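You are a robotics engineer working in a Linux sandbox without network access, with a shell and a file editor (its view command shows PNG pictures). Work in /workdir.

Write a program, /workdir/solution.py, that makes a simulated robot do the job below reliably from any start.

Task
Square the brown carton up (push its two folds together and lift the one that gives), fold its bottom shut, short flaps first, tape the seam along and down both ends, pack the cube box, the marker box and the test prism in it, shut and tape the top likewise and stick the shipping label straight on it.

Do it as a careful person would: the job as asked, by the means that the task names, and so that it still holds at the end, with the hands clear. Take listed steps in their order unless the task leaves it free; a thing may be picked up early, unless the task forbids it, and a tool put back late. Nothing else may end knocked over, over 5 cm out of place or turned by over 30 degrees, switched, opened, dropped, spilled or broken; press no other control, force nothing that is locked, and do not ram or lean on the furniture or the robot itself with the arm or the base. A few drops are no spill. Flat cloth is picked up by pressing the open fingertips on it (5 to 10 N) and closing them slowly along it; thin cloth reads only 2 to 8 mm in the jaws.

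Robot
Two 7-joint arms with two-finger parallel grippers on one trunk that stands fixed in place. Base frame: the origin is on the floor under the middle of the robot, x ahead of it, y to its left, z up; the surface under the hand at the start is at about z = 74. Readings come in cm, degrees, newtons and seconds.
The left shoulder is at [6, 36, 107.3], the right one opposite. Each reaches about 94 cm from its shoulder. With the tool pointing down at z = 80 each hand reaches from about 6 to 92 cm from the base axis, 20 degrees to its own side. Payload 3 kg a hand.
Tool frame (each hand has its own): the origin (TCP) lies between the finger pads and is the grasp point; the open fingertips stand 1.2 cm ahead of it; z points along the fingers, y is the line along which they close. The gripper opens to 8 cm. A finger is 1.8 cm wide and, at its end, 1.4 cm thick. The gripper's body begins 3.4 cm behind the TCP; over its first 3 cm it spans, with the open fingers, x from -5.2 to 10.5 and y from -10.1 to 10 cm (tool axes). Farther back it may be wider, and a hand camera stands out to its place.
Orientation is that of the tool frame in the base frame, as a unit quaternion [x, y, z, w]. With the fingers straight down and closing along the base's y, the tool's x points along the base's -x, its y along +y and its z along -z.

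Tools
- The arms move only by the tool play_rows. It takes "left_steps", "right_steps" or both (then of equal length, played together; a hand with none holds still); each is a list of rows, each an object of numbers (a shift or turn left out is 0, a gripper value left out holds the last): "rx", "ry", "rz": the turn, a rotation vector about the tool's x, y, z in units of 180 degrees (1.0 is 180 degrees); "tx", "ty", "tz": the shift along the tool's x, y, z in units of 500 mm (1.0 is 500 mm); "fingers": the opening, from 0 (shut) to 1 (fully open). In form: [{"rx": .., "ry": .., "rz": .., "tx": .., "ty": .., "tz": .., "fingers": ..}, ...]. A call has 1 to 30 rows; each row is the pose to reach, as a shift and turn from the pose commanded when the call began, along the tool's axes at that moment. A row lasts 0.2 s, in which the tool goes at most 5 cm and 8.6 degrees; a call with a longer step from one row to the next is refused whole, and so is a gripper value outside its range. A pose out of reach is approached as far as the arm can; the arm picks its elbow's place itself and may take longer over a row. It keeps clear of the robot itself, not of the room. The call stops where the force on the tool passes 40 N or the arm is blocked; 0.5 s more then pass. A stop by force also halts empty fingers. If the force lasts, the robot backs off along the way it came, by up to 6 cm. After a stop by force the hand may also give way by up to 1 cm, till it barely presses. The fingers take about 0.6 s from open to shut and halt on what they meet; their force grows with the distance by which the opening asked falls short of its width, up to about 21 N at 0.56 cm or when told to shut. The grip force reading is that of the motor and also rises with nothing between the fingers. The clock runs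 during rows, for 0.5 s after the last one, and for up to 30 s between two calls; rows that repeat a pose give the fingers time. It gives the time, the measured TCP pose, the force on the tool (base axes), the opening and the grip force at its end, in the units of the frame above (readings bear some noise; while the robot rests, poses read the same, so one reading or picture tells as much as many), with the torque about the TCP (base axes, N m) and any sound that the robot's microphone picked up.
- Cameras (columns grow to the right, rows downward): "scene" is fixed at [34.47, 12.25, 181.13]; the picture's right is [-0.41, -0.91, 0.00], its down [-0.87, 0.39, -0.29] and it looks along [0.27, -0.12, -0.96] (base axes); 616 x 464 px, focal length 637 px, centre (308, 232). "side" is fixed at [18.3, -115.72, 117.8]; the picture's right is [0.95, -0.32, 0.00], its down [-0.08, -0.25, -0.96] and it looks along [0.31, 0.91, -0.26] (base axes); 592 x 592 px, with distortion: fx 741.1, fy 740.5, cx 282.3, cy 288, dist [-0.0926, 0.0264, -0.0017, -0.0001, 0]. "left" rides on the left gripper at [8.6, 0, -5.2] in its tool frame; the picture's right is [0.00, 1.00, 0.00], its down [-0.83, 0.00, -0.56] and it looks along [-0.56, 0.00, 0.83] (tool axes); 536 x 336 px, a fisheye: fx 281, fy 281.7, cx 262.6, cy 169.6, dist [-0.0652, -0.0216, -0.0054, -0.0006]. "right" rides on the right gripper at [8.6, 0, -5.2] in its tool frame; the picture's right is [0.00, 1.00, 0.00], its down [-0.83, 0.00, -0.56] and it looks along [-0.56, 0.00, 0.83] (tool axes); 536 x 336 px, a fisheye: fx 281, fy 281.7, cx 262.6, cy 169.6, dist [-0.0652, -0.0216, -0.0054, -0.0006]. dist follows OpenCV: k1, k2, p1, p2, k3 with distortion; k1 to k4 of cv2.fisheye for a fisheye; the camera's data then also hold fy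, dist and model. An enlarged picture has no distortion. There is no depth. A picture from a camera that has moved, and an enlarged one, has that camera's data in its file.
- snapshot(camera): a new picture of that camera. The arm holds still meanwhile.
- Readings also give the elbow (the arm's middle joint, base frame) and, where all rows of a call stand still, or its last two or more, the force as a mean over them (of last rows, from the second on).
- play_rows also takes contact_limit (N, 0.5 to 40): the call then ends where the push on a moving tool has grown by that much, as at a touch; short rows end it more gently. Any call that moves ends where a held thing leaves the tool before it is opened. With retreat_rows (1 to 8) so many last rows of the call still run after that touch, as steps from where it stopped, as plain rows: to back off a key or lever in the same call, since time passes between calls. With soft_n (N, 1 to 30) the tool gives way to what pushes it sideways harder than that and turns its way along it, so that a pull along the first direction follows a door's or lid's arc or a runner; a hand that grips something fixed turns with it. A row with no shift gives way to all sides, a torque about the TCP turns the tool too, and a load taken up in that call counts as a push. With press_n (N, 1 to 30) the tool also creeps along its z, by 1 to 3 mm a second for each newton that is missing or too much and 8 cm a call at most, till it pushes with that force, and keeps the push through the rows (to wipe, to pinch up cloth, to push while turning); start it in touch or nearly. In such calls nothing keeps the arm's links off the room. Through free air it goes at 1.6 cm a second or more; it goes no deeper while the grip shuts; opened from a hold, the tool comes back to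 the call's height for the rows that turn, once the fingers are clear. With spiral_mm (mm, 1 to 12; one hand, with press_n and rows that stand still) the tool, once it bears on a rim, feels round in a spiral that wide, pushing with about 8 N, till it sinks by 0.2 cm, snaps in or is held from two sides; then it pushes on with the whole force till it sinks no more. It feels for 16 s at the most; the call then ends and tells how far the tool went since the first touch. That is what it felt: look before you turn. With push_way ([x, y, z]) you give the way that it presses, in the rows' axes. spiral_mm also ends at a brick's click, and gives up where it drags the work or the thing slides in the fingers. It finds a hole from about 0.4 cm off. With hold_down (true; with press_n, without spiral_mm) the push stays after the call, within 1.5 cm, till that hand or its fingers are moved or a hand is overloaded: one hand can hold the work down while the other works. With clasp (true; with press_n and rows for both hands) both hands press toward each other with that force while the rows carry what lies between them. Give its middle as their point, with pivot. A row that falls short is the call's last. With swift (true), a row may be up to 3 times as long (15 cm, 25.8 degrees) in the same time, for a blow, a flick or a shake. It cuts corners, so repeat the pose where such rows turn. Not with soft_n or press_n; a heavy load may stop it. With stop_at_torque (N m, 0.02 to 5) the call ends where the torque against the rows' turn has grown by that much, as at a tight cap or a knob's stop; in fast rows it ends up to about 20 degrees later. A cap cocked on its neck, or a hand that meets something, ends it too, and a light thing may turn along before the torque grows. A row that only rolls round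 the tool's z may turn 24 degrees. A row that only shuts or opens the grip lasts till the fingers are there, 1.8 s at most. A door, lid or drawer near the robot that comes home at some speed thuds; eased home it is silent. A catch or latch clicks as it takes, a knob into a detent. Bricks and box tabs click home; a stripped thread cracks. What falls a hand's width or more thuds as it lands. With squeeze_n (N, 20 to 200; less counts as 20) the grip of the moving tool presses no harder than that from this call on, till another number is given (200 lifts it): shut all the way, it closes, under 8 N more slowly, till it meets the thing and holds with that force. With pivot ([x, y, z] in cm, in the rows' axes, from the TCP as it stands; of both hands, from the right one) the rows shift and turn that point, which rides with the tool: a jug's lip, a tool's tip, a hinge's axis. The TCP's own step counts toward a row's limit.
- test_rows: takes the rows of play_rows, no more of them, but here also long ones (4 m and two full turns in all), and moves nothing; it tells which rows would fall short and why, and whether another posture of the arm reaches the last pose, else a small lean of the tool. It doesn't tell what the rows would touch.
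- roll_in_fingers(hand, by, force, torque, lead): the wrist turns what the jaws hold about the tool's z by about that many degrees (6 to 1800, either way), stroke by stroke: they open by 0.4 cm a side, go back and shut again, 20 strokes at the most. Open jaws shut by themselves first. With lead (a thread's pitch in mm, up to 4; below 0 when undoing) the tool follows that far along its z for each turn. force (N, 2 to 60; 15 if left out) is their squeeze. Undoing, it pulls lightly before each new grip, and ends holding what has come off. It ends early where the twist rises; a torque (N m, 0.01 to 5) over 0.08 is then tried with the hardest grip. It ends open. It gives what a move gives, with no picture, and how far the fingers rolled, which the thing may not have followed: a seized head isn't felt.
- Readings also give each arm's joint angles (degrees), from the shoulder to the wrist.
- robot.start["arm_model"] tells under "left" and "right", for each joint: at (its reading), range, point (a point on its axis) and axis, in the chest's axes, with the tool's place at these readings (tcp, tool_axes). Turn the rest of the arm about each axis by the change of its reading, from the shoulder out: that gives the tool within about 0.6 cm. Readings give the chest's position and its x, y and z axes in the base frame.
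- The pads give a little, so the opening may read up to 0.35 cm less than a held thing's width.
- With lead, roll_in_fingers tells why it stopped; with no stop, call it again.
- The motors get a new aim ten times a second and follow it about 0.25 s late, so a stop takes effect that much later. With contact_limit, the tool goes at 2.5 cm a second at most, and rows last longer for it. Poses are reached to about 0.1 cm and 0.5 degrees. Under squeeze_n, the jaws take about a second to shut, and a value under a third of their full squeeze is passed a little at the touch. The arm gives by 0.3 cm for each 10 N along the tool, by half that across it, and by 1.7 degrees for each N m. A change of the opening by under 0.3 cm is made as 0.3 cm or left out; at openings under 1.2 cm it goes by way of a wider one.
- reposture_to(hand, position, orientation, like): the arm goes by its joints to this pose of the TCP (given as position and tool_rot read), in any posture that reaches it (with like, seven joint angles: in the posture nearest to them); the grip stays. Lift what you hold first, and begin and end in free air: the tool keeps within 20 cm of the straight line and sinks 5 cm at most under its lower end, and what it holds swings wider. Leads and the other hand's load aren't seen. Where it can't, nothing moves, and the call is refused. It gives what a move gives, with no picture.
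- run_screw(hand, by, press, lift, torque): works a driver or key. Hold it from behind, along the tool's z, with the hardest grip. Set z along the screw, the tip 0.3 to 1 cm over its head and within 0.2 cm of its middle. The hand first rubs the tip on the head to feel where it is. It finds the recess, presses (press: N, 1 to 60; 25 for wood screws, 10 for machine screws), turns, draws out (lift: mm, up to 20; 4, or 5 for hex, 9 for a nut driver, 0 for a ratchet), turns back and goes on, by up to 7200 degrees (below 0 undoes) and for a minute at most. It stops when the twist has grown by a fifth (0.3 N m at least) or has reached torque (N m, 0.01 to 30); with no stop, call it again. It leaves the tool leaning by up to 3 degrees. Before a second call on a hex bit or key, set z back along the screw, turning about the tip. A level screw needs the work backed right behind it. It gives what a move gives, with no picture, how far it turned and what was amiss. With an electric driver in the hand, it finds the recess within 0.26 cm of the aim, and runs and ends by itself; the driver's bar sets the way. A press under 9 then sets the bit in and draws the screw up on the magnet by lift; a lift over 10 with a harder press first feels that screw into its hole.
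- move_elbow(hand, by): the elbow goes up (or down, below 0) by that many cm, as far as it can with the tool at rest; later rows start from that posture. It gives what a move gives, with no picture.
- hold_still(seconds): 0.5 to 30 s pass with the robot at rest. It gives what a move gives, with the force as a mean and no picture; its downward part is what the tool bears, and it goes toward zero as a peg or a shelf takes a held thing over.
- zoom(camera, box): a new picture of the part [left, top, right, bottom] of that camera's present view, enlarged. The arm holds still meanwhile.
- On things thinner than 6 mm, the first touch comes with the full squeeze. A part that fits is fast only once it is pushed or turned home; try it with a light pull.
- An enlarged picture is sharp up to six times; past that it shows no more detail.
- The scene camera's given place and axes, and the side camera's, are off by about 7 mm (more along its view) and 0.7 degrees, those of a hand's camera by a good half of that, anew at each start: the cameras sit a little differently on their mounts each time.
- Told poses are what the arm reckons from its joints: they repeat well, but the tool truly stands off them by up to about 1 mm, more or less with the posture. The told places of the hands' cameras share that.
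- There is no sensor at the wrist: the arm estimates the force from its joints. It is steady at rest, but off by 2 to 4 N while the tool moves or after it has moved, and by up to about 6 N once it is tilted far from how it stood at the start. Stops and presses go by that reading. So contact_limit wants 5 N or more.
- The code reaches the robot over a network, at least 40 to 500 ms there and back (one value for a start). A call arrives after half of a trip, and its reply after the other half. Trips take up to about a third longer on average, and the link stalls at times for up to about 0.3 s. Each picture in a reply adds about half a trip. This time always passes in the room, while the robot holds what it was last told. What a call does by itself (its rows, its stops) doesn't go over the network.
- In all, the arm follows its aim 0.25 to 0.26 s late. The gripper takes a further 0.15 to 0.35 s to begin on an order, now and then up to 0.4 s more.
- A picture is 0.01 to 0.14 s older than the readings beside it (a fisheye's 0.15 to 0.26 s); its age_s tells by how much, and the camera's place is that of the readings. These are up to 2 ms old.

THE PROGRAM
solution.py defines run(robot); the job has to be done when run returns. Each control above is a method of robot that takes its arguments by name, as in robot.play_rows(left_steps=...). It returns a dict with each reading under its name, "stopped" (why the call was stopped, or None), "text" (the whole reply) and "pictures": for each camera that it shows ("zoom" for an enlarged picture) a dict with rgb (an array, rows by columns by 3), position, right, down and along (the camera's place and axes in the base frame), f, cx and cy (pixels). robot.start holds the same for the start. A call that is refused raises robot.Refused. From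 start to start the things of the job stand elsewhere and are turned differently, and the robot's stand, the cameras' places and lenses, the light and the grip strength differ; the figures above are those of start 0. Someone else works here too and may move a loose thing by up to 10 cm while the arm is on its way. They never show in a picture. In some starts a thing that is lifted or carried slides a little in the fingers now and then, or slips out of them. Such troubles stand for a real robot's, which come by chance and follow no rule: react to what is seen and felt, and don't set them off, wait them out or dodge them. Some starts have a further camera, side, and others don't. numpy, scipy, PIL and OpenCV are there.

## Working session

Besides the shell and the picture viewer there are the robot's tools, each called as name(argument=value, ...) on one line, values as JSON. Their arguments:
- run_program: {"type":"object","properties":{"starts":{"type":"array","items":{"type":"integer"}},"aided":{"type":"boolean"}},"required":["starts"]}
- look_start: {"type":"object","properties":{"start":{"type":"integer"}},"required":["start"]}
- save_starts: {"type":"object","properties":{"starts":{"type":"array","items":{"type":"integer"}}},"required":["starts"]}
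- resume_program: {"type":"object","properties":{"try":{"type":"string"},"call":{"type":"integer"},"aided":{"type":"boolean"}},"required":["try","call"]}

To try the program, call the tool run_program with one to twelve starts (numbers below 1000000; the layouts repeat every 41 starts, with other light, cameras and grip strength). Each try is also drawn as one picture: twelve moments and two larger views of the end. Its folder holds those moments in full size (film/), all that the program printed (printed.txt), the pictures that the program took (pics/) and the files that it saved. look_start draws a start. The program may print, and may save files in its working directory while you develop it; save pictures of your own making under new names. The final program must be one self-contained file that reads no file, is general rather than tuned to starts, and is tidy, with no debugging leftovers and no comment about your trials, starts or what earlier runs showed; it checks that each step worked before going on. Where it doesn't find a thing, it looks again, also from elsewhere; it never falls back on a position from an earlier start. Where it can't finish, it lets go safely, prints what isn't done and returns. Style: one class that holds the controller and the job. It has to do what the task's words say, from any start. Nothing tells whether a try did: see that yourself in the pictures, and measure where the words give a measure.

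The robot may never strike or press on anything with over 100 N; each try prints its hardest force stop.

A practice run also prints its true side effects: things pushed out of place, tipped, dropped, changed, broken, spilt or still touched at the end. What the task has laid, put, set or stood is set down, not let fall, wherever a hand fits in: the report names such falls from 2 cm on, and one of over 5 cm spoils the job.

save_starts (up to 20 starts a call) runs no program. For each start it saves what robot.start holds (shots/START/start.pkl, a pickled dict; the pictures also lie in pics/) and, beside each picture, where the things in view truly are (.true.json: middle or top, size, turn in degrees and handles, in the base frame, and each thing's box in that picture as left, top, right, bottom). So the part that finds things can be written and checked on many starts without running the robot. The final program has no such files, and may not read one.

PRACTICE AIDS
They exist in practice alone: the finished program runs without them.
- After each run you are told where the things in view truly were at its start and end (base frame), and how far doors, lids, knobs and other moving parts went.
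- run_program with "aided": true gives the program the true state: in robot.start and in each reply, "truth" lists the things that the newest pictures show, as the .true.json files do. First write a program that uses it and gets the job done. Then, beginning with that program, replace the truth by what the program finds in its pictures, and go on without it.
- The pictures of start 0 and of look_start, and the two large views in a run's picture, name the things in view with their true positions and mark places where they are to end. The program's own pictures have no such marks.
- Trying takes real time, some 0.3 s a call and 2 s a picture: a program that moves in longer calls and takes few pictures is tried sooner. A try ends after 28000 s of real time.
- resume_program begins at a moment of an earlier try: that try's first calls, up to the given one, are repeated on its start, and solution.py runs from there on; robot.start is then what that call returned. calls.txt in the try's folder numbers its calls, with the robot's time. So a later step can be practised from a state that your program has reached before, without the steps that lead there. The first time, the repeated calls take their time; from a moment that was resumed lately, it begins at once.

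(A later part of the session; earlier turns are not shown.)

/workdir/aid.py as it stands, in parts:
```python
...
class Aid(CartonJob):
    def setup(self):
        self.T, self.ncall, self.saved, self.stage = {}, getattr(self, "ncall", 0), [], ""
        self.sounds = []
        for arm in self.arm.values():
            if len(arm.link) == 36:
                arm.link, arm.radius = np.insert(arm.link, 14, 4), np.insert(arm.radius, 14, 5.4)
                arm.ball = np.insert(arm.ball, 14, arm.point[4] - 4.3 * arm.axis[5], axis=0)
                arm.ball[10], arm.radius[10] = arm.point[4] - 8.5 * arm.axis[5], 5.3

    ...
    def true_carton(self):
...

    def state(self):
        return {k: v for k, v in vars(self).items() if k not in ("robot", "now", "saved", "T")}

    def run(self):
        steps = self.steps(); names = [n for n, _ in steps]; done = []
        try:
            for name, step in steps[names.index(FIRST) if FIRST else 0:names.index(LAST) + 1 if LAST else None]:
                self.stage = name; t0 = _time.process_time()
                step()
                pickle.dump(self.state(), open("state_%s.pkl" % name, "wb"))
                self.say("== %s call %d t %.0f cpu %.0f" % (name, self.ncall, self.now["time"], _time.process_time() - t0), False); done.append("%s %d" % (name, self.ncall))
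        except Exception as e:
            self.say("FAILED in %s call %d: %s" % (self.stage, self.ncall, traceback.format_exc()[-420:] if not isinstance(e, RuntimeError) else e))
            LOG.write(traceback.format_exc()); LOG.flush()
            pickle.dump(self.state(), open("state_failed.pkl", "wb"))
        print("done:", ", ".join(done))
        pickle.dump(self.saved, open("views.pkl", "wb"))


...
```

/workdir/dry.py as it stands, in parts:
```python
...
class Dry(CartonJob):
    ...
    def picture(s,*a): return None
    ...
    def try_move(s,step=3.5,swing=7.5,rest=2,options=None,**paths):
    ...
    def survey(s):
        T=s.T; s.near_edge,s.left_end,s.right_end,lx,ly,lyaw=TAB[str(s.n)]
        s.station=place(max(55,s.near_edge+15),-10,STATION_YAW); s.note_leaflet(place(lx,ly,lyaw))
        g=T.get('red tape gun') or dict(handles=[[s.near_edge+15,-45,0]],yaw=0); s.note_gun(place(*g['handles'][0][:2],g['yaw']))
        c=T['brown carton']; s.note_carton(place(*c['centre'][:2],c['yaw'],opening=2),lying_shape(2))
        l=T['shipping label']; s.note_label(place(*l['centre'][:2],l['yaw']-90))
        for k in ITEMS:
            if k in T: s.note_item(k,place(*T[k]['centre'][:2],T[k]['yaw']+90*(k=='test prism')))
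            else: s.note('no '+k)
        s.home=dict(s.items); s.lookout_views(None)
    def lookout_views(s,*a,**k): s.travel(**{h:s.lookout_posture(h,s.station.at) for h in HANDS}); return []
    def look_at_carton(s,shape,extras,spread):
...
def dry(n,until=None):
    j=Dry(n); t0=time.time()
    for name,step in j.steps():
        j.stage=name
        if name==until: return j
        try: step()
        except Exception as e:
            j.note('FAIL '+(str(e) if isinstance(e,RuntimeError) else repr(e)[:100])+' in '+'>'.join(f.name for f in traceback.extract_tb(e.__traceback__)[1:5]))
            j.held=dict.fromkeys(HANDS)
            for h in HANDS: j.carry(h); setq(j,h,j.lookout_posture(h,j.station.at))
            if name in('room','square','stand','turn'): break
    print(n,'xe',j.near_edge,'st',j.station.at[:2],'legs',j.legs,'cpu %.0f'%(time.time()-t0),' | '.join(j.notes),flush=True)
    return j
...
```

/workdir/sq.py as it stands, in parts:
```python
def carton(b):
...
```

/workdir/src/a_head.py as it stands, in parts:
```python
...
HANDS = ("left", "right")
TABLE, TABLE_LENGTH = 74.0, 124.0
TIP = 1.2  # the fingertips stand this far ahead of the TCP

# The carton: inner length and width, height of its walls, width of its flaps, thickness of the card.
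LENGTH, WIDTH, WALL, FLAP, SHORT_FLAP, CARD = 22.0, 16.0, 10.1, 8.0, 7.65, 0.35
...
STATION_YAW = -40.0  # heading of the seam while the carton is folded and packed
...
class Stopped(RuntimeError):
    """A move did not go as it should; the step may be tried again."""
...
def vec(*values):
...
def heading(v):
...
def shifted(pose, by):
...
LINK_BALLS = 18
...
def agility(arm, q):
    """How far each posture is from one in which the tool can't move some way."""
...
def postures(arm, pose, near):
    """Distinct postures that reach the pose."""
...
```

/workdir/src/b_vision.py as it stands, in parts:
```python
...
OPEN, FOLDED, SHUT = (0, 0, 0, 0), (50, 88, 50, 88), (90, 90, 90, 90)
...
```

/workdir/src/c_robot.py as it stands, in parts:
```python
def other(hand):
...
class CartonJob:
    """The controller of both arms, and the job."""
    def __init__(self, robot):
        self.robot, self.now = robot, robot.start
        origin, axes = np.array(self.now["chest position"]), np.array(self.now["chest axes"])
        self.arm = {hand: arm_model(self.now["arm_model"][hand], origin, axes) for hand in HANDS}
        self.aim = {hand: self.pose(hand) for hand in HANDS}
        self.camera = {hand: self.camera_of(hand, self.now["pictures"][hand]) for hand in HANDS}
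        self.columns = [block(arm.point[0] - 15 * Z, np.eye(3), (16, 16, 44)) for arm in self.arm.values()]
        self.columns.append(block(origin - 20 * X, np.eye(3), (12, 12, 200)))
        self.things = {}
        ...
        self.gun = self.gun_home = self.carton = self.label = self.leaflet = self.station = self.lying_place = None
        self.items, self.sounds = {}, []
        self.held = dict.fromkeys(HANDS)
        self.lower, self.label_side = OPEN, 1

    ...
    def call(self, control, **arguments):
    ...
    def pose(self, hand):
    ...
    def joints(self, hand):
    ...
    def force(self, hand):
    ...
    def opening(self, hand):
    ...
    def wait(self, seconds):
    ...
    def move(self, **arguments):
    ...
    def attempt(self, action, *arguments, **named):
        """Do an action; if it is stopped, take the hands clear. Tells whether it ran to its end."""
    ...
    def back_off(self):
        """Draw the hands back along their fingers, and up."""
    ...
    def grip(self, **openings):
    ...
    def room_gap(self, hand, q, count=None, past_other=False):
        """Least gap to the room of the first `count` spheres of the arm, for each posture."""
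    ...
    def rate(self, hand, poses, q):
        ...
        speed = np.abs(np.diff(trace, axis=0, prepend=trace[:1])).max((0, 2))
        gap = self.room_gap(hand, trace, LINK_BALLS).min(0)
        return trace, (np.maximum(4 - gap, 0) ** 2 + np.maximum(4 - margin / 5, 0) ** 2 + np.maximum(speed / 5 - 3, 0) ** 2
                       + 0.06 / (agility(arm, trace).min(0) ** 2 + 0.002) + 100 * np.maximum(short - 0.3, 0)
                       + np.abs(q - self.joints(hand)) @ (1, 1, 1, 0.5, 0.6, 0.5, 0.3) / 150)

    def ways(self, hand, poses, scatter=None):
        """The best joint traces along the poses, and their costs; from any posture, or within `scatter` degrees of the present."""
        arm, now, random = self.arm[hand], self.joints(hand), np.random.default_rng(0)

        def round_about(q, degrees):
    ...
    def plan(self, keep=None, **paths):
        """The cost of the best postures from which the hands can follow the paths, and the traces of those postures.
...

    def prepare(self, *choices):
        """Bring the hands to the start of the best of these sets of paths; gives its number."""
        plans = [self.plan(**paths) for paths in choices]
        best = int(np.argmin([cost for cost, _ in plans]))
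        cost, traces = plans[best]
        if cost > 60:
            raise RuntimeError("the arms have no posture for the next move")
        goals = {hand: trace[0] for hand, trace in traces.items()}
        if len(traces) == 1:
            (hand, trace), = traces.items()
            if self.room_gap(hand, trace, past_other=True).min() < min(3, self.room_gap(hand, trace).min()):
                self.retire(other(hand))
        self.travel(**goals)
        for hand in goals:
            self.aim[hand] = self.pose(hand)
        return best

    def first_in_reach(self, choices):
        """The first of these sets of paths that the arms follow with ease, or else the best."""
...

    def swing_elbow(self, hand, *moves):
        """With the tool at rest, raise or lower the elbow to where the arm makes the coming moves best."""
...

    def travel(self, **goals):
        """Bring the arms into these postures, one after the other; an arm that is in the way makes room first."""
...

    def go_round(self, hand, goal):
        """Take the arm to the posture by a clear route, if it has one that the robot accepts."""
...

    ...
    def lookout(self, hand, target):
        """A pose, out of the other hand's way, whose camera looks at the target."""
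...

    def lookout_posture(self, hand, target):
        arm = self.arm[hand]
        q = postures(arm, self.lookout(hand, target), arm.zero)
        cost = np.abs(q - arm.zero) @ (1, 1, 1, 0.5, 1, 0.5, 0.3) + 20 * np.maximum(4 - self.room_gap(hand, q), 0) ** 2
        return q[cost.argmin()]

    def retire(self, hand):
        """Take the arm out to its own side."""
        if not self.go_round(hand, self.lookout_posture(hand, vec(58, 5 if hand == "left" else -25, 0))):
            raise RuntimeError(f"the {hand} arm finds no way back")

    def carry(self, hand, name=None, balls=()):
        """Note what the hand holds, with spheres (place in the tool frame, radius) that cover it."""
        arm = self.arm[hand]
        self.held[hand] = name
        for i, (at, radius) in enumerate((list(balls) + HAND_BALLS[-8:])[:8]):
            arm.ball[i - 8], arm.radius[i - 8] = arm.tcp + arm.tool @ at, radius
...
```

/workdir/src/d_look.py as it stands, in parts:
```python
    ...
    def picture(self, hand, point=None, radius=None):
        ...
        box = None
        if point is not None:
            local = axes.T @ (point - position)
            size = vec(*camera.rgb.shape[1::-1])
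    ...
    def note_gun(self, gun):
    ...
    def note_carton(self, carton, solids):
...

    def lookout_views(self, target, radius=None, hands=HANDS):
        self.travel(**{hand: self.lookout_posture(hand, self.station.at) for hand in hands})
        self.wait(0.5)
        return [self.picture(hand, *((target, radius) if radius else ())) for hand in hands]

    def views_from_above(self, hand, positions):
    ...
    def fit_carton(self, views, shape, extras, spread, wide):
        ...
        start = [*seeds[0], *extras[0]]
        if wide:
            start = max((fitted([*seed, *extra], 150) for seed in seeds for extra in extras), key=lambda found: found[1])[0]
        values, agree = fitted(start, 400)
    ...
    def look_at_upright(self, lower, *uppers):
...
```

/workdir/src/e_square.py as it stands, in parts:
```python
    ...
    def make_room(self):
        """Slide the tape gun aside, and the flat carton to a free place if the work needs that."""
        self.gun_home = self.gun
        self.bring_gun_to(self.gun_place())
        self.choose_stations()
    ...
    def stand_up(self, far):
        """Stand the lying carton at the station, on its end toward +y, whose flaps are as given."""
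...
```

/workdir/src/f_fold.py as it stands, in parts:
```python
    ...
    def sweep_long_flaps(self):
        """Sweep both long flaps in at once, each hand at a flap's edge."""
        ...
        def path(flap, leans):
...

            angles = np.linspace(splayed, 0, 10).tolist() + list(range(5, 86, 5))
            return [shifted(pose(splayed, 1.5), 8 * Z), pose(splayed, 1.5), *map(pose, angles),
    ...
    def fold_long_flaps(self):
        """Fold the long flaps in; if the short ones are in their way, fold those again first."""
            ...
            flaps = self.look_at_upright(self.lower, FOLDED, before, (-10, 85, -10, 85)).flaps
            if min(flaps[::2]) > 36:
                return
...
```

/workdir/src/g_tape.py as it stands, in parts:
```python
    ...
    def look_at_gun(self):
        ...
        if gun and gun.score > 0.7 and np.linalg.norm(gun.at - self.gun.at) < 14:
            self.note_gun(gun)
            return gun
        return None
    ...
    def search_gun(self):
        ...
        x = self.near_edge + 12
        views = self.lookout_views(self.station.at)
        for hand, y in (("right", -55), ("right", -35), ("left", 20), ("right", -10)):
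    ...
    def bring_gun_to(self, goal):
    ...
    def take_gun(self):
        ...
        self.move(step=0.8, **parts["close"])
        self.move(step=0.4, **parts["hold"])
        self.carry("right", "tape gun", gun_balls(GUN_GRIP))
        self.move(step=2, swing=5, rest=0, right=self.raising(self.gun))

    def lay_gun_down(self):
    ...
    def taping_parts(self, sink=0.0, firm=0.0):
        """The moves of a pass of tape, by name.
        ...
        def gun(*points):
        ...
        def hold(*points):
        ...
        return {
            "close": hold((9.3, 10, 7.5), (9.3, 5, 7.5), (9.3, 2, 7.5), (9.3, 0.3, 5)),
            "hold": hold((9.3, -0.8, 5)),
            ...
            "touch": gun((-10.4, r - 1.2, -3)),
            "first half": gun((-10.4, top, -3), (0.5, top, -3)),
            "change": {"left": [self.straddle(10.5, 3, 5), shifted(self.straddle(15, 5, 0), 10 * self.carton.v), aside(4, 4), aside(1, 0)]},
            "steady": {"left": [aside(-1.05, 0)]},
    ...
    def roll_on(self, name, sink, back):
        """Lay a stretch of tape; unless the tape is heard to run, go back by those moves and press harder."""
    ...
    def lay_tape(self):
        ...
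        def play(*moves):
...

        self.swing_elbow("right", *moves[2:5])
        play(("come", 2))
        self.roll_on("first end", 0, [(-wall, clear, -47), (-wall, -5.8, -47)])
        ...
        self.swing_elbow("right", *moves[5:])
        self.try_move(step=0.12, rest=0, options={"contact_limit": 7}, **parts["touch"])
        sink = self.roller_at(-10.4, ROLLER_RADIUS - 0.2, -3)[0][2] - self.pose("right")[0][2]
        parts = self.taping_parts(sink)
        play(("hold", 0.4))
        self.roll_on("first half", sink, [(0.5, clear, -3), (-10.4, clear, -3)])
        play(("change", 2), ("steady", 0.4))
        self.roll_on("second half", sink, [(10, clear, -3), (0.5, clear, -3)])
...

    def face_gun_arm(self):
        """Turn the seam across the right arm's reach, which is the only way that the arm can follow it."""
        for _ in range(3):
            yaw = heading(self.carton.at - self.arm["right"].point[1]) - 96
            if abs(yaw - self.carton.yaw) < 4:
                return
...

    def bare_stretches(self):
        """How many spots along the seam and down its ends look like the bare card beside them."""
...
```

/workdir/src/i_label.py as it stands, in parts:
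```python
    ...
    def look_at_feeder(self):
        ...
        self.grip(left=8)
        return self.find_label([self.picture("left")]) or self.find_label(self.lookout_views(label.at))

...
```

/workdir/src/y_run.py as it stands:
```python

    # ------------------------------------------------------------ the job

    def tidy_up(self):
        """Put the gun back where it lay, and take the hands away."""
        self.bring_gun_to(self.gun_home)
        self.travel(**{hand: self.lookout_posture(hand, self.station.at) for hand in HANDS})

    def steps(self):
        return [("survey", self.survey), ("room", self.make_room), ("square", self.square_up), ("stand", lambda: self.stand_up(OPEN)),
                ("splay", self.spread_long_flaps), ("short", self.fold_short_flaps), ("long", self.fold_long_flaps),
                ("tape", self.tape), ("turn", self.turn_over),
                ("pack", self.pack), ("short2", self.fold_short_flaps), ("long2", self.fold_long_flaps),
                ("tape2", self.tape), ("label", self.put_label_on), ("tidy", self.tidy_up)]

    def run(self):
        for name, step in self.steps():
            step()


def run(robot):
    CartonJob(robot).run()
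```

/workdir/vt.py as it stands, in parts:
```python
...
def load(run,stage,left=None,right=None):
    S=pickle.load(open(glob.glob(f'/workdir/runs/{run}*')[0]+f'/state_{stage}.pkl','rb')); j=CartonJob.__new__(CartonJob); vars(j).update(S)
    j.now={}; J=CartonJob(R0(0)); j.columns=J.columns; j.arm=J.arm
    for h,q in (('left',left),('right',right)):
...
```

```bash
cd /workdir; python - <<'E'
import re
p='src/c_robot.py'; s=open(p).read()
s=s.replace('''        self.items, self.sounds = {}, []
''','''        self.items, self.sounds, self.barred = {}, [], []
''')
s=s.replace('''        gap = self.room_gap(hand, trace, LINK_BALLS).min(0)
        return trace, (np.maximum(4 - gap, 0) ** 2 + np.maximum(4 - margin / 5, 0) ** 2 + np.maximum(speed / 5 - 3, 0) ** 2
                       + 0.06 / (agility(arm, trace).min(0) ** 2 + 0.002) + 100 * np.maximum(short - 0.3, 0)
                       + np.abs(q - self.joints(hand)) @ (1, 1, 1, 0.5, 0.6, 0.5, 0.3) / 150)
''','''        gap = self.room_gap(hand, trace, LINK_BALLS).min(0)
        strain = np.maximum([4 - gap, 4 - margin / 5, speed / 5 - 3], 0) ** 2
        return trace, (strain.sum(0) + 0.06 / (agility(arm, trace).min(0) ** 2 + 0.002) + 100 * np.maximum(short - 0.3, 0)
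                       + np.abs(q - self.joints(hand)) @ (1, 1, 1, 0.5, 0.6, 0.5, 0.3) / 150 + 25 * self.is_barred(hand, q))

    def is_barred(self, hand, q):
        """For each posture, whether it is like one to which the arm has just found no way."""
        return sum(np.abs(q - goal).max(1) < 30 for each, goal in self.barred if each == hand) > 0
''')
old=s[s.index('    def prepare(self'):s.index('    def first_in_reach')]
new='''    def prepare(self, *choices):
        """Bring the hands to the start of the best of these sets of paths; gives its number."""
        for _ in range(4):
            plans = [self.plan(**paths) for paths in choices]
            best = int(np.argmin([cost for cost, _ in plans]))
            cost, traces = plans[best]
            if cost > 60:
                raise RuntimeError("the arms have no posture for the next move")
            if len(traces) == 1:
                (hand, trace), = traces.items()
                if self.room_gap(hand, trace, past_other=True).min() < min(3, self.room_gap(hand, trace).min()):
                    self.retire(other(hand))
            if self.travel({hand: trace[0] for hand, trace in traces.items()}):
                self.aim.update({hand: self.pose(hand) for hand in traces})
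                return best
        raise RuntimeError("an arm finds no clear way")

'''
s=s.replace(old,new)
old=s[s.index('    def travel(self'):s.index('    def go_round')]
new='''    def travel(self, goals):
        """Bring the arms into these postures in turn, making room if need be; tells whether they got there."""
        orders = dict.fromkeys((tuple(goals), tuple(goals)[::-1]))
        for make_room in (False, True):
            for order in orders:
                if make_room:
                    self.retire(other(order[0]))
                failed = next((hand for hand in order if not self.go_round(hand, goals[hand])), None)
                if not failed:
                    self.barred.clear()
                    return True
        self.barred.append((failed, goals[failed]))
        return False

'''
s=s.replace(old,new)
old=s[s.index('    def lookout_posture'):s.index('    def carry(')]
new='''    def lookout_posture(self, hand, target):
        arm = self.arm[hand]
        q = postures(arm, self.lookout(hand, target), arm.zero)
        cost = np.abs(q - arm.zero) @ (1, 1, 1, 0.5, 1, 0.5, 0.3) + 20 * np.maximum(4 - self.room_gap(hand, q), 0) ** 2
        return q[np.argmin(cost + 300 * self.is_barred(hand, q))]

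    def go_to_lookouts(self):
        if not any(self.travel({hand: self.lookout_posture(hand, self.station.at) for hand in HANDS}) for _ in range(3)):
            raise RuntimeError("an arm finds no clear way")

    def retire(self, hand):
        """Take the arm out to its own side, if it finds a way."""
        self.go_round(hand, self.lookout_posture(hand, vec(58, 5 if hand == "left" else -25, 0)))

'''
s=s.replace(old,new)
open(p,'w').write(s)
p='src/d_look.py'; s=open(p).read()
s=s.replace('''    def lookout_views(self, target, radius=None, hands=HANDS):
        self.travel(**{hand: self.lookout_posture(hand, self.station.at) for hand in hands})
        self.wait(0.5)
        return [self.picture(hand, *((target, radius) if radius else ())) for hand in hands]
''','''    def lookout_views(self, target=None, radius=None):
        """Pictures from both lookouts: of the whole table, or of the ball of that radius round the target."""
        self.go_to_lookouts()
        self.wait(0.5)
        return [self.picture(hand, target, radius) for hand in HANDS]
''')
s=s.replace("        if point is not None:\n            local","        if radius:\n            local")
s=s.replace("self.lookout_views(self.station.at)","self.lookout_views()")
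open(p,'w').write(s)
for p in ('src/g_tape.py','src/i_label.py'):
    s=open(p).read(); s=s.replace("self.lookout_views(self.station.at)","self.lookout_views()").replace("self.lookout_views(label.at)","self.lookout_views()"); open(p,'w').write(s)
p='src/y_run.py'; s=open(p).read(); s=s.replace("self.travel(**{hand: self.lookout_posture(hand, self.station.at) for hand in HANDS})","self.go_to_lookouts()"); open(p,'w').write(s)
p='dry.py'; s=open(p).read(); s=s.replace("s.travel(**{h:s.lookout_posture(h,s.station.at) for h in HANDS})","s.go_to_lookouts()"); open(p,'w').write(s)
p='aid.py'; s=open(p).read(); s=s.replace("        self.sounds = []\n        for arm","        self.sounds, self.barred = [], []\n        for arm"); open(p,'w').write(s)
p='vt.py'; s=open(p).read(); s=s.replace("j.now={};","j.now={}; j.barred=[];"); open(p,'w').write(s)
E
grep -n "travel(\|lookout_views(" src/*.py | cut -c1-150
cat > x1.py <<'E'

def probe(self, tag):
    self.call("snapshot", camera="scene"); t = self.T
    print(tag, self.true_carton(), self.force("left"), self.force("right"))

_move = CartonJob.move
def xmove(self, **a):
    hands = [h for h in HANDS if h in a]
    if not getattr(self, "slow", 0) or len(hands) < 2: return _move(self, **a)
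    n = len(a["left"]); cuts = list(range(0, n, 1 if n <= 4 else 4 if n < 12 else 5)) + [n]
    for i, k in zip(cuts, cuts[1:]):
        _move(self, **{**a, **{h: a[h][i:k] for h in hands}}); probe(self, "%d/%d" % (k, n))
Aid.move = xmove
def exp(self):
    self.slow = 1
    self.sweep_long_flaps()
    self.wait(20); probe(self, "wait")
    self.look_at_upright(self.lower, FOLDED); probe(self, "look")
    self.face_gun_arm(); probe(self, "swivel")
Aid.steps = lambda self: [("long2", lambda: exp(self))]
E
./mk from=071_start30:short2 x1.py
```

```text
src/c_robot.py:213:            if self.travel({hand: trace[0] for hand, trace in traces.items()}):
src/c_robot.py:259:    def travel(self, goals):
src/c_robot.py:315:        if not any(self.travel({hand: self.lookout_posture(hand, self.station.at) for hand in HANDS}) for _ in range(3)):
src/d_look.py:264:    def lookout_views(self, target=None, radius=None):
src/d_look.py:324:            carton = self.fit_carton(self.lookout_views(middle, radius), shape, extras, spread, wide=radius is None)
src/d_look.py:357:        views += self.lookout_views()
src/g_tape.py:63:        views = self.lookout_views()
src/i_label.py:40:        return self.find_label([self.picture("left")]) or self.find_label(self.lookout_views())
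src/i_label.py:93:        views = [close_up(view, goal.at + LID * Z, 11) for view in self.lookout_views(goal.at + LID * Z, 12)]
resume 071_start30 call 361
```

resume_program(try="071_start30", call=361, aided=true)

```text
start 30: the program ran to its end; ended at 950 s after 57 calls; force stops 0; side effects: none; picture: runs/072_start30/film.png
truly, at the start (base frame, cm): cube box middle [54.9, 3.6, 75.5], turned -4.0 degrees; brown carton inside top [70.0, -5.3, 82.3], turned -142.0 degrees; marker box middle [59.5, 18.1, 75.7], turned -72.0 degrees; test prism middle [56.5, 30.8, 75.8], turned -108.0 degrees; shipping label middle [81.2, 19.7, 81.5], turned -116.0 degrees; brown carton back top flap middle [65.8, -25.9, 75.1], turned to 0.0 degrees (shut 90.0, open 0.0); brown carton right top flap middle [63.2, -27.4, 74.5], turned to -0.0 degrees (shut 90.0, open 0.0); brown carton back wall middle [60.2, -18.7, 75.1], turned to 178.0 degrees (shut 90.0, open 0.0); brown carton right wall middle [57.8, -20.6, 74.5], turned to 2.0 degrees (shut 90.0, open 0.0); brown carton right bottom flap middle [52.4, -13.7, 74.5], turned to -0.0 degrees (shut 90.0, open 0.0); brown carton back bottom flap middle [54.6, -11.5, 75.1], turned to 0.0 degrees (shut 90.0, open 0.0); red tape gun middle [69.5, -46.9, 76.9], turned -21.0 degrees; brown carton front top flap middle [78.4, -16.1, 74.2], turned to 0.0 degrees (shut 90.0, open 0.0); brown carton left top flap middle [80.5, -13.9, 74.8], turned to 0.0 degrees (shut 90.0, open 0.0); brown carton left wall middle [75.2, -7.0, 74.8], turned to 2.0 degrees (shut 90.0, open 0.0); brown carton front bottom flap middle [67.2, -1.7, 74.2], turned to 0.0 degrees (shut 90.0, open 0.0)
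truly, at the end (base frame, cm): brown carton middle [59.8, -18.4, 79.2], turned -79.0 degrees; cube box middle [49.6, -12.3, 76.2], turned -167.0 degrees; brown carton inside top [51.8, -20.0, 74.8], turned -79.0 degrees; marker box middle [50.9, -20.5, 76.2], turned 1.0 degrees; test prism middle [50.9, -20.6, 79.8], turned -89.0 degrees; shipping label middle [81.2, 19.7, 81.5], turned -116.0 degrees; brown carton back top flap middle [46.7, -21.4, 87.2], turned to 45.6 degrees (shut 90.0, open 0.0); brown carton right top flap middle [53.2, -27.2, 84.0], turned to 88.2 degrees (shut 90.0, open 0.0); brown carton left top flap middle [50.6, -13.2, 84.2], turned to 86.7 degrees (shut 90.0, open 0.0); brown carton front top flap middle [58.4, -18.7, 88.1], turned to 21.4 degrees (shut 90.0, open 0.0); brown carton right wall middle [54.0, -31.2, 79.2], turned to 88.4 degrees (shut 90.0, open 0.0); brown carton left wall middle [49.7, -9.2, 79.2], turned to 88.4 degrees (shut 90.0, open 0.0); brown carton back wall middle [43.9, -22.0, 79.2], turned to 91.6 degrees (shut 90.0, open 0.0); brown carton right bottom flap middle [53.2, -27.2, 74.5], turned to 89.7 degrees (shut 90.0, open 0.0)
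truly, parts that move: brown carton back top flap turns from 90 (shut) to 0 (open) degrees: 0 at the start, -88.4 to 82.5 on the way, 45.6 at the end; brown carton right top flap turns from 90 (shut) to 0 (open) degrees: -0 at the start, -3 to 144 on the way, 88.2 at the end; brown carton back wall turns from 90 (shut) to 0 (open) degrees: 178 at the start, 45 to 178 on the way, 91.6 at the end; brown carton right wall turns from 90 (shut) to 0 (open) degrees: 2 at the start, 2 to 135 on the way, 88.4 at the end; brown carton right bottom flap turns from 90 (shut) to 0 (open) degrees: -0 at the start, -0.1 to 146.8 on the way, 89.7 at the end; brown carton back bottom flap turns from 90 (shut) to 0 (open) degrees: 0 at the start, -93.9 to 90.3 on the way, 90 at the end; brown carton front top flap turns from 90 (shut) to 0 (open) degrees: 0 at the start, -91.8 to 65.9 on the way, 21.4 at the end; brown carton left top flap turns from 90 (shut) to 0 (open) degrees: 0 at the start, 0 to 139.2 on the way, 86.7 at the end
.1  1.6 -1.1] [1.2 1.6 0.9]
2/2 C[61.9, -12.0, 79.2] y-45 t90 I[56.1, -17.7, 74.8] w[87.7] b90,-,90,90 t-46,87,-44,84  [-1.8  0.7  0.2] [1.1 0.6 2.2]
5/27 C[62.0, -11.9, 79.2] y-45 t90 I[56.2, -17.7, 74.8] w[87.7] b90,-,90,90 t-25,87,-24,84  [ 0.3  2.4 -0.1] [-0.5 -1.4  0.8]
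10/27 C[62.0, -12.0, 79.2] y-45 t90 I[56.2, -17.7, 74.8] w[87.7] b90,-,90,90 t0,87,-1,84  [ 1.   3.  -0.7] [-1.1 -1.4  0. ]
15/27 C[61.1, -13.2, 79.2] y-46 t90 I[55.2, -18.9, 74.8] w[88.3] b90,90,90,90 t11,88,35,84  [2.1 4.4 0. ] [ 0.3 -1.5  2.1]
20/27 C[60.7, -13.7, 79.2] y-46 t90 I[54.8, -19.4, 74.8] w[88.4] b90,90,90,- t26,89,60,87  [1.1 4.8 3.3] [-2.3 -2.2  4.7]
25/27 C[60.6, -13.8, 79.2] y-46 t90 I[54.8, -19.4, 74.8] w[88.4] b90,90,90,90 t56,89,76,89  [1.9 6.9 1.3] [-1.5 -1.1  4.4]
27/27 C[60.6, -13.8, 79.2] y-46 t90 I[54.8, -19.4, 74.8] w[88.4] b90,-,90,90 t64,90,82,89  [0.2 7.5 7.3] [ 0.2 -1.9  4.9]
1/4 C[60.6, -13.8, 79.2] y-46 t90 I[54.8, -19.5, 74.8] w[88.4] b90,-,90,90 t41,89,68,88  [-0.7  1.3  0.8] [1.8 0.8 2.8]
2/4 C[60.6, -13.8, 79.2] y-46 t90 I[54.8, -19.5, 74.8] w[88.4] b90,-,90,90 t28,89,56,87  [-0.2  1.3 -2.2] [1.6 0.9 3.3]
3/4 C[60.6, -13.8, 79.2] y-46 t90 I[54.8, -19.5, 74.8] w[88.4] b90,90,90,90 t27,88,46,87  [-0.9  1.7 -2.5] [0.8 1.2 0.6]
4/4 C[60.6, -13.8, 79.2] y-46 t90 I[54.8, -19.5, 74.8] w[88.4] b90,90,90,- t27,88,46,87  [-0.4  1.1 -2. ] [ 1.2  0.5 -1.1]
wait C[60.6, -13.8, 79.2] y-46 t90 I[54.8, -19.5, 74.8] w[88.4] b90,90,90,- t27,88,46,87  [-0.1  1.1 -2.4] [ 1.2  0.6 -1.5]
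look C[60.6, -13.8, 79.2] y-46 t90 I[54.8, -19.5, 74.8] w[88.4] b-,-,-,- t27,88,46,87  [-0.7  0.7  0. ] [0.6 0.3 0.2]
1/2 C[60.6, -13.8, 79.2] y-46 t90 I[54.8, -19.5, 74.8] w[88.4] b90,90,90,90 t27,88,46,87  [-0.1  0.2  0.2] [ 1.9 -0.2  0.8]
2/2 C[60.6, -13.8, 79.2] y-46 t90 I[54.8, -19.5, 74.8] w[88.4] b-,90,90,90 t27,88,46,87  [-0.9  0.4  0.5] [-0.1  2.   0.5]
4/10 C[60.3, -16.2, 79.2] y-60 t90 I[53.2, -20.4, 74.8] w[88.4] b90,90,90,90 t27,88,46,87  [-4.2  4.7 -0.7] [ 4.6 -3.5  1.1]
8/10 C[59.9, -18.1, 79.2] y-75 t90 I[52.0, -20.2, 74.8] w[88.4] b90,90,90,90 t22,88,46,87  [-3.2  5.3 -1.3] [ 3.2 -2.7  1. ]
10/10 C[59.8, -18.4, 79.2] y-79 t90 I[51.8, -20.0, 74.8] w[88.4] b90,90,90,90 t21,88,46,87  [-0.8  0.5 -0.9] [ 1.8  1.2 -0.3]
1/1 C[59.8, -18.4, 79.2] y-79 t90 I[51.8, -20.0, 74.8] w[88.4] b90,90,90,90 t21,88,46,87  [-0.5  0.6 -1.3] [1.2 0.1 0.3]
swivel C[59.8, -18.4, 79.2] y-79 t90 I[51.8, -20.0, 74.8] w[88.4] b-,90,-,- t21,88,46,87  [-1.6  1.   0.2] [ 0.7  2.2 -0.4]
done: long2 418
```

```bash
cd /workdir; for r in 071_start12 071_start22 071_start30 066_start16; do echo $r; awk '/== room/{p=1} /== short /{p=0} p' runs/$r/log.txt | grep -E "saw" | sed 's/.*o\([0-9.]*\) f.*\(w\[[^]]*\]\).*/\1 \2/' | tr '\n' ';'; echo; done; awk '/== room/{p=1} /== square/{p=0} p' runs/071_start30/log.txt | grep -E "^[0-9]+ (play|hold)" | cut -c1-12,75-170; grep -n "PACKING\b" -A4 src/b_vision.py | cut -c1-200; grep -n "ITEMS =" -A4 src/b_vision.py | cut -c1-200
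```

```text
071_start12
91.5 w[91.6];87.3 w[86.4];87.2 w[87.1];89.5 w[89.2];88.0 w[87.7];
071_start22
91.2 w[91.7];89.9 w[89.0];89.0 w[87.9];87.5 w[87.9];89.8 w[89.3];87.9 w[87.6];
071_start30
90.5 w[];88.0 w[87.5];87.2 w[87.6];89.7 w[89.1];87.8 w[88.1];
066_start16
91.8 w[91.8];88.1 w[86.9];87.8 w[87.6];89.9 w[89.3];88.3 w[88.1];
46 play t85 1  60 -71] r[ 68.5 -42.3  78.5] F[ 0.3 -0.   0.5] g3.99 q[  0  40 -10 105  44  43 -33]
47 play t86 1  61 -70] r[ 68.5 -42.2  76.5] F[-0.2 -0.1  0.5] g3.99 q[ -1  43  -9 104  45  42 -34]
48 play t89 2  63 -70] r[ 68.9 -40.3  76.5] F[ -1.9 -11.5   0.3] g4.13 q[  1  43  -8 104  44  40 -32]
49 play t95 1  48 -86] r[ 71.5 -25.6  91.7] F[-1.9 -6.2 14.4] g4.03 q[ 22  30 -16 102  18  49   6]
50 play t99 2  67 -81] r[ 71.5 -25.4  91.7] F[ 0.7 -0.7 13.5] g3.99 q[ 23  30 -16 102  18  49   6]
51 play t103 2  67 -81] r[ 73.3 -14.2  87.3] F[-0.2 -1.2  5.9] g4.03 q[ 29  41 -14  90  20  48  15]
52 hold t134 2  67 -81] r[ 73.3 -14.1  87.3] F[-0.1 -0.8  5.8] g3.99 q[ 29  41 -14  90  20  48  15]
53 play t138 2  67 -81] r[ 71.4 -25.4  91.7] F[-0.3  1.4  4.9] g3.99 q[ 23  30 -16 102  19  49   6]
54 play t139 2  67 -81] r[ 71.1 -26.3  98.4] F[ 0.   1.3 -0.1] g3.99 q[ 23  24 -18 100  16  56   7]
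58 hold t1460   4  62 -22] r[ 42.3 -40.  115. ] F[1.7 0.5 0.5] g3.99 q[  5 -38 -12 143   0  71 -63]
208:PACKING = {
209-    "cube box": SimpleNamespace(grip=2.3, along=-2.1, floor=CARD, roll=18),
210-    "marker box": SimpleNamespace(grip=2.6, along=0.4, floor=CARD, roll=0),
211-    "test prism": SimpleNamespace(grip=2.0, along=0.4, floor=CARD + 3.4, roll=0),
212-}
199:ITEMS = {
200-    "marker box": (9.0, 4.6, 3.4, ("blue",), [cuboid((-4.5, -2.3, 0), (4.5, 2.3, 3.4))]),
201-    "test prism": (10.0, 4.2, 3.6, ("yellow",),
202-                   [np.array([(x, 2.1 * cos(a), 1.8 + 2.1 * sin(a)) for x in (-5, 5) for a in range(0, 360, 60)])]),
203-    "cube box": (8.2, 5.4, 3.0, ("white",), [cuboid((-4.1, -2.7, 0), (4.1, 2.7, 3.0))]),
```

```bash
cd /workdir; python /tmp/b.py 071_start12 071_start22 071_start30 066_start16; awk '/== long /{p=1} /== tape /{p=0} p' runs/071_start22/log.txt | grep -E "^[0-9]+ (play|hold|move)" | sed -n 8,26p | sed 's/q\[[^]]*\]//g' | cut -c1-230
```

```text
071_start12 152 hold [-0.6  0.1 13.9] | 94.8:-5 96.7:-3 104.4:-4RR 112.7:-4 111.4:-3!R 111.4:-1 111.4:6RRR 111.4:8 111.4:8 111.4:7 111.4:7RRR 107.6:-4R 99.5:-5 94.2:-4R 104.4:-5 104.5:-5 115.2:-4S 115.2:-4
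071_start12 290 hold [-0.8  1.7  5.1] | 115.0:0 115.0:1 115.0:1 115.0:1 115.0:1 115.0:-0 115.0:1 115.1:1 115.0:1 115.0:1 115.0:0
071_start12 461 hold [-0.3  1.1 10.7] | 94.8:-5 89.1:-4 96.7:-6RSRR 105.0:-5 103.4:-4!R 103.4:-5 103.4:4RRR 103.3:5 103.3:4 103.3:4 103.4:4RRR 99.8:-4R 91.8:-4 86.5:-4RSR 96.8:-5S 96.8:-5 107.5:-4
071_start22 160 hold [ 0.9  1.  11.1] | 95.0:-3 96.8:-4 104.6:-4R 112.9:-3 111.1:3R 111.1:4 111.1:-1RR 111.1:0R 111.1:0 111.1:-0 111.2:-3R 107.9:-3 99.9:-3S 94.6:-2R 104.8:-3S 104.8:-3 115.6:-4
071_start22 210 hold [-1.5  3.5 10.3] | 94.7:-3 96.7:-4 104.4:-5 96.7:-4 104.4:-4RR 112.7:-3 111.0:-1!R 111.0:-2 111.0:4RRR 111.0:4 110.9:5 110.9:4 111.0:4RRR 107.5:-2 99.4:-3 94.1:-2 99.4:-4
071_start22 462 hold [-3.1  6.5 26.2] | 89.0:-4 96.7:-4 88.9:-4 96.6:-4RSRSRR 104.9:-2 103.2:1 103.2:1 103.0:-1 103.8:-5 102.7:-2 103.8:-4 102.6:1 103.8:-3S 112.0:-4 111.9:-4 94.7:-4 77.2:-4
071_start22 516 hold [0.5 1.6 7.6] | 94.7:-4 88.9:-4 96.6:-5RSRR 104.8:-4 103.3:-3!R 103.3:-3 103.2:4RRR 103.2:3 103.2:3 103.2:3 103.2:4RRR 99.8:-2 91.7:-3R 86.5:-3RSR 96.7:-4S 96.7:-4 107.4:-4
071_start30 145 hold [-2.9  4.  12.4] | 94.8:-4 96.7:-4 104.4:-5R 112.6:-3 111.1:-0!R 111.1:-1 111.1:5RRR 111.1:5 111.1:5 111.1:4 111.1:5RRR 107.5:-2 99.4:-3R 94.2:-3R 104.4:-4S 104.4:-4 115.2:-5 115.2:-5 115.3:-4
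071_start30 408 hold [-1.1  4.1 13. ] | 88.9:-5 96.7:-4RSR 104.9:-4 103.3:-3!R 103.3:-3 103.2:2RRR 103.2:3 103.2:4 103.2:3 103.2:2RRR 99.8:-4 91.7:-4R 86.5:-4RSR 96.6:-6S 96.6:-6 107.4:-5 107.4:-5 107.3:-4
066_start16 159 hold [ 0.8  2.8 15. ] | 104.5:-4RR 112.8:-4 111.4:-2!R 111.4:0 111.4:5RRR 111.3:5 111.3:4 111.3:4 111.4:3RRR 107.9:-0 99.8:-4R 94.5:-2R 104.7:-4S 104.7:-4 116.5:-5 116.5:-4
066_start16 221 hold [-0.7  4.2 13.3] | 104.4:-4RR 112.7:-3 111.3:-3!R 111.3:-2 111.3:4RRR 111.3:5 111.3:5 111.3:4 111.3:2RRR 107.7:-4R 99.6:-3 94.5:-1R 104.6:-4S 104.6:-4 116.4:-5 116.4:-3
066_start16 480 hold [ 0.8  3.9 12.2] | 96.6:-5RSRR 105.0:-5 103.4:-4!R 103.5:-4 103.4:7RRR 103.4:7 103.4:6 103.4:6 103.4:6RRR 99.9:-0 91.8:-3R 86.5:-2RSR 96.7:-5S 96.7:-4 108.5:-4 108.5:-2
160 play t390 l[55.2 -4.7 94.4] F[1.2 0.8 7.6] g4.98  r[ 65.5 -59.4  77.2] F[0.9 0.2 2.4] g2.19 
161 play t392 l[55.2 -4.7 93.6] F[ 0.9  1.  11.1] g4.92  r[ 65.5 -59.4  77.2] F[1.1 0.3 2.3] g2.19 
162 play t398 l[55.2 -4.7 93.5] F[ 0.   0.7 10.4] g4.96  r[ 69.9 -38.3  94.3] F[ 1.7 -2.1 -2.1] g2.19 
163 play t400 l[55.2 -4.7 93.5] F[-0.1  1.2 10.8] g4.96  r[ 66.5 -37.4  95. ] F[ 3.  -0.9 -2.8] g2.19 
164 move t401 l[55.2 -4.7 93.5] F[-0.4  0.6 10.9] g4.96  r[ 66.5 -37.4  95. ] F[ 3.1 -1.  -2.9] g2.19 
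165 play t405 l[55.2 -4.7 93.5] F[-0.1  0.6 11.4] g4.98  r[ 68.  -41.5  96.8] F[ 2.9 -1.9 -3.6] g2.19 
166 play t410 l[55.2 -4.7 93.5] F[0.7 2.2 9.4] g4.98  r[ 67.3 -39.6 104.6] F[ 3.2 -2.9 -3.7] g2.19  !None ['heard: rip']
167 play t416 l[55.2 -4.7 93.5] F[ 0.2  1.6 10.2] g5.00  r[ 62.9 -27.5 112.9] F[ 2.7 -2.5 -3.2] g2.19 
168 move t418 l[55.2 -4.7 93.5] F[ 0.6  1.1 10. ] g5.00  r[ 62.9 -27.5 112.9] F[ 3.6 -2.4 -3.4] g2.19 
169 play t421 l[55.2 -4.8 93.6] F[ 2.1 -1.   9.9] g5.00  r[ 63.  -27.5 111.1] F[ 3.4 -3.1  3.2] g2.19  !None ['heard: rip']
170 play t422 l[55.2 -4.8 93.6] F[ 2.2 -1.3  9.9] g5.00  r[ 63.  -27.5 111.1] F[ 3.4 -3.   3.5] g2.19 
171 play t428 l[55.2 -4.8 93.6] F[ 0.1  0.2 10.4] g5.00  r[ 59.3 -17.2 111.1] F[ 2.5 -2.9 -0.9] g2.19  !None ['heard: rip, rip']
172 play t435 l[65.  -0.7 98.5] F[ 2.3  1.4 -1.5] g0.00  r[ 59.3 -17.2 111.1] F[ 3.9 -1.9  0.1] g2.19  !None ['heard: rip']
173 play t438 l[62.  -3.5 95.5] F[ 1.1  1.7 -2.5] g0.00  r[ 59.3 -17.2 111.1] F[ 4.1 -1.7  0.4] g2.19 
174 play t440 l[62.1 -3.4 94. ] F[-1.5  2.6  9. ] g0.00  r[ 59.3 -17.2 111.1] F[ 4.6 -1.3 -0.4] g2.19 
175 play t445 l[62.2 -3.4 94. ] F[-0.6  2.3  9. ] g0.00  r[ 56.1  -8.2 111.2] F[ 3.3 -2.2 -2.9] g2.19  !None ['heard: rip']
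176 play t452 l[62.2 -3.4 94. ] F[0.6 2.2 8.7] g0.00  r[ 50.5   7.3 107.9] F[ 1.2 -2.3 -3. ] g2.19 
177 play t456 l[62.2 -3.5 94. ] F[0.7 2.1 8.7] g0.00  r[48.2 14.  99.9] F[ 2.4 -0.4 -2.6] g2.19  !None ['heard: snap']
178 play t460 l[62.2 -3.5 94. ] F[1.2 0.3 9. ] g0.00  r[48.3 13.6 94.6] F[ 1.6  2.1 -2.5] g2.19  !None ['heard: rip']
```

```bash
cd /workdir; cp -r src old/src_072; python - <<'E'
def sub(p,*pairs):
    s=open(p).read()
    for a,b in pairs:
        assert s.count(a)==1,(p,a,s.count(a))
        s=s.replace(a,b)
    open(p,'w').write(s)
sub('src/f_fold.py',
("list(range(5, 86, 5))","[*range(5, 86, 5), 92]"),
('''        for _ in range(3):
            before = self.carton.flaps
            self.attempt(self.sweep_long_flaps)''','''        for least in (43, 43, 40, 36):
            before = self.carton.flaps
            self.attempt(self.sweep_long_flaps)'''),
("if min(flaps[::2]) > 36:","if min(flaps[::2]) > least:"))
sub('src/g_tape.py',
('''        self.move(step=0.4, **parts["hold"])
        self.carry''','''        self.move(step=0.4, **parts["hold"])
        if self.force("left")[2] > 21:
            raise Stopped("the long flaps do not close")
        self.carry'''),
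("hold((9.3, 10, 7.5), (9.3, 5, 7.5), (9.3, 2, 7.5), (9.3, 0.3, 5))","hold((9.3, 10, 8), (9.3, 5, 8), (9.3, 2, 7.5), (9.3, 0.3, 5))"),
('''            "first half": gun((-10.4, top, -3), (0.5, top, -3)),
''','''            "set in": gun((-10.4, top, -3), (-7.5, top, -3)),
            "first half": gun((-7.5, top, -3), (0.5, top, -3)),
'''),
('''        self.swing_elbow("right", *moves[2:5])
''','''        def press_lacking():
            return np.clip((8.5 - self.force("right")[2] + weight) * GIVE, -0.15, 0.3)

        self.swing_elbow("right", *moves[2:5])
'''),
('''        self.try_move(step=0.12, rest=0''','''        weight = self.force("right")[2]
        self.try_move(step=0.12, rest=0'''),
('''        play(("hold", 0.4))
        self.roll_on("first half", sink, [(0.5, clear, -3), (-10.4, clear, -3)])
''','''        play(("hold", 0.4), ("set in", 0.55))
        sink += press_lacking()
        self.roll_on("first half", sink, [(0.5, clear, -3), (-7.5, clear, -3)])
        sink += press_lacking()
        parts = self.taping_parts(sink)
'''),
('''            self.face_gun_arm()
            self.bring_gun_to''','''            self.face_gun_arm()
            if min(self.carton.flaps[::2]) < 36:
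                self.fold_long_flaps()
            self.bring_gun_to'''))
sub('src/a_head.py',("TIP = 1.2  # the fingertips stand this far ahead of the TCP\n","TIP = 1.2  # the fingertips stand this far ahead of the TCP\nGIVE = 0.03  # an arm gives way by this much for each newton\n"))
sub('src/d_look.py',
('''        if wide:
            start = max(''','''        if len(seeds) * len(extras) > 1:
            start = max('''))
E
grep -n "^OPEN\|^SHUT\|FOLDED =" src/b_vision.py; cat > /tmp/sw.py <<'E'
from dry import *
for n in map(int,sys.argv[1:]):
    j=dry(n,'tape2'); j.face_gun_arm(); j.costs=[]; j.notes=[]
    try: j.sweep_long_flaps(); print(n,j.carton.at[:2],round(j.carton.yaw),np.round(j.costs),j.notes,flush=True)
    except Exception as e: print(n,e,np.round(j.costs),flush=True)
E
export OMP_NUM_THREADS=1; (PYTHONPATH=. python /tmp/sw.py 0 2 12 16 > /tmp/s1.txt 2>&1 &  PYTHONPATH=. python /tmp/sw.py 22 30 34 8 > /tmp/s2.txt 2>&1; wait); cat /tmp/s1.txt /tmp/s2.txt
```

```text
159:OPEN, FOLDED, SHUT = (0, 0, 0, 0), (50, 88, 50, 88), (90, 90, 90, 90)
Traceback (most recent call last):
  File "/tmp/sw.py", line 1, in <module>
    from dry import *
  File "/workdir/dry.py", line 2, in <module>
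    from vt import *
  File "/workdir/vt.py", line 2, in <module>
    import pickle,glob,time,numpy as np,cv2
ModuleNotFoundError: No module named 'cv2'
Traceback (most recent call last):
  File "/tmp/sw.py", line 1, in <module>
    from dry import *
  File "/workdir/dry.py", line 2, in <module>
    from vt import *
  File "/workdir/vt.py", line 2, in <module>
    import pickle,glob,time,numpy as np,cv2
ModuleNotFoundError: No module named 'cv2'
```

```bash
cd /workdir; cp /tmp/sw.py sw.py; export OMP_NUM_THREADS=1; (python sw.py 0 2 12 16 > /tmp/s1.txt 2>&1 &  python sw.py 22 30 34 8 > /tmp/s2.txt 2>&1; wait); cat /tmp/s1.txt /tmp/s2.txt
```

```text
0 [ 54.33 -13.  ] -71 [41. 17. 18.] []
2 [ 50.17 -13.  ] -68 [26. 38. 33.] ['tape2:at_long_flaps cost 26']
12 [60.33 -9.  ] -70 [384.  54.  26.] ['tape2:at_long_flaps cost 26']
16 [ 54.33 -13.  ] -71 [44. 17. 18.] []
22 [ 57.5 -15. ] -74 [810. 215.  48.] ['tape2:at_long_flaps cost 48']
30 [ 57.83 -15.  ] -74 [680. 235.  58.] ['tape2:at_long_flaps cost 58']
34 [ 51.17 -13.  ] -69 [21. 30. 26.] []
8 [ 53.33 -13.  ] -70 [17. 19. 18.] []
```

```bash
cd /workdir; cat > ed.py <<'E'
def sub(p,*pairs):
    s=open(p).read()
    for a,b in pairs:
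        assert s.count(a)==1,(p,a,s.count(a))
        s=s.replace(a,b)
    open(p,'w').write(s)
def between(p,a,b,new):
    s=open(p).read(); i=s.index(a); k=s.index(b,i+1) if b else len(s)
    open(p,'w').write(s[:i]+new+s[k:])
E
python - <<'E'
from ed import *
between('src/g_tape.py','    def face_gun_arm','    def bare_stretches','''    def turn_seam_to(self, yaw):
        for _ in range(3):
            if abs(yaw - self.carton.yaw) < 4:
                return
            self.attempt(self.swivel, yaw)
            self.look_at_upright(self.lower, self.carton.flaps)

    def face_gun_arm(self):
        """Turn the seam across the right arm's reach, which is the only way that the arm can follow it."""
        self.turn_seam_to(heading(self.carton.at - self.arm["right"].point[1]) - 96)

''')
sub('src/g_tape.py',('''                self.fold_long_flaps()
            self.bring_gun_to''','''                self.turn_seam_to(STATION_YAW)
                self.fold_long_flaps()
                self.face_gun_arm()
            self.bring_gun_to'''))
sub('src/c_robot.py',
('''        self.held = dict.fromkeys(HANDS)
''','''        self.held, self.taken_at = dict.fromkeys(HANDS), {}
'''),
('''        self.held[hand] = name
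''','''        self.held[hand], self.taken_at[hand] = name, self.aim[hand]
'''),
('''        if not any(self.travel({hand: self.lookout_posture(hand, self.station.at) for hand in HANDS}) for _ in range(3)):
            raise RuntimeError("an arm finds no clear way")
''','''        for _ in range(4):
            try:
                if self.travel({hand: self.lookout_posture(hand, self.station.at) for hand in HANDS}):
                    return
            except Stopped:
                self.back_off()
        raise RuntimeError("an arm finds no clear way")
'''))
sub('src/e_square.py',("        self.gun_home = self.gun\n",""))
sub('src/d_look.py',("        self.note_gun(gun)\n        self.note_carton(flat","        self.gun_home = gun\n        self.note_gun(gun)\n        self.note_carton(flat"))
sub('dry.py',("        s.home=dict(s.items);","        s.gun_home=s.gun; s.home=dict(s.items);"))
open('src/y_run.py','w').write('''
    # ------------------------------------------------------------ the job

    def put_back(self, hand):
        """Set what the hand holds down where it was taken."""
        if self.held[hand]:
            pose = self.taken_at[hand]
            self.prepare({hand: [shifted(pose, 14 * Z), pose]})
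            self.try_move(step=0.5, options={"contact_limit": 8}, **{hand: [pose]})
            self.carry(hand)
            self.grip(**{hand: min(self.opening(hand) + 2.5, 8)})
            self.back_off()

    def tidy_up(self):
        """Put the gun back where it lay, and take the hands away."""
        if self.gun_home:
            self.bring_gun_to(self.gun_home)
            self.go_to_lookouts()

    def give_up(self):
        for action in (self.back_off, lambda: self.put_back("left"), lambda: self.put_back("right"), self.tidy_up):
            with suppress(RuntimeError, self.robot.Refused):
                action()

    def steps(self):
        return {
            "find the things": self.survey,
            "make room": self.make_room,
            "square the carton up": self.square_up,
            "stand it bottom up": lambda: self.stand_up(OPEN),
            "spread the bottom's long flaps": self.spread_long_flaps,
            "fold the bottom's short flaps": self.fold_short_flaps,
            "fold the bottom's long flaps": self.fold_long_flaps,
            "tape the bottom": self.tape,
            "turn the carton over": self.turn_over,
            "pack it": self.pack,
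            "fold the top's short flaps": self.fold_short_flaps,
            "fold the top's long flaps": self.fold_long_flaps,
            "tape the top": self.tape,
            "stick the label on": self.put_label_on,
            "put the tape gun back": self.tidy_up,
        }

    def run(self):
        steps = self.steps()
        for number, step in enumerate(steps.values()):
            try:
                step()
            except (RuntimeError, self.robot.Refused) as trouble:
                self.give_up()
                print(f"Stopped, as {trouble}. Not done: {'; '.join(list(steps)[number:])}.")
                return
        print("The carton is packed, taped and labelled.")


def run(robot):
    CartonJob(robot).run()
''')
sub('src/a_head.py',("import re\n","import re\nfrom contextlib import suppress\n"))
names='"survey room square stand splay short long tape turn pack short2 long2 tape2 label tidy".split()'
sub('aid.py',("steps = self.steps(); names","steps = self.stages(); names"),
("    def state(self):","    def stages(self):\n        return list(zip(%s, self.steps().values()))\n\n    def state(self):"%names),
("        self.sounds, self.barred = [], []\n","        self.sounds, self.barred, self.taken_at = [], [], getattr(self, 'taken_at', {})\n"),
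('''open("state_failed.pkl", "wb"))
''','''open("state_failed.pkl", "wb"))
            if isinstance(e, RuntimeError): self.give_up()
'''))
sub('dry.py',("for name,step in j.steps():","for name,step in zip(%s,j.steps().values()):"%names))
sub('vt.py',("j.barred=[];","j.barred=[]; j.taken_at={};"))
E
OMP_NUM_THREADS=1 python dry.py 2; ./mk quiet
```

```text
2 xe 30.666666666666657 st [ 50.17 -13.  ] legs 158 cpu 32 tape:grasp_gun cost 22 | turn:clasp cost 35
```

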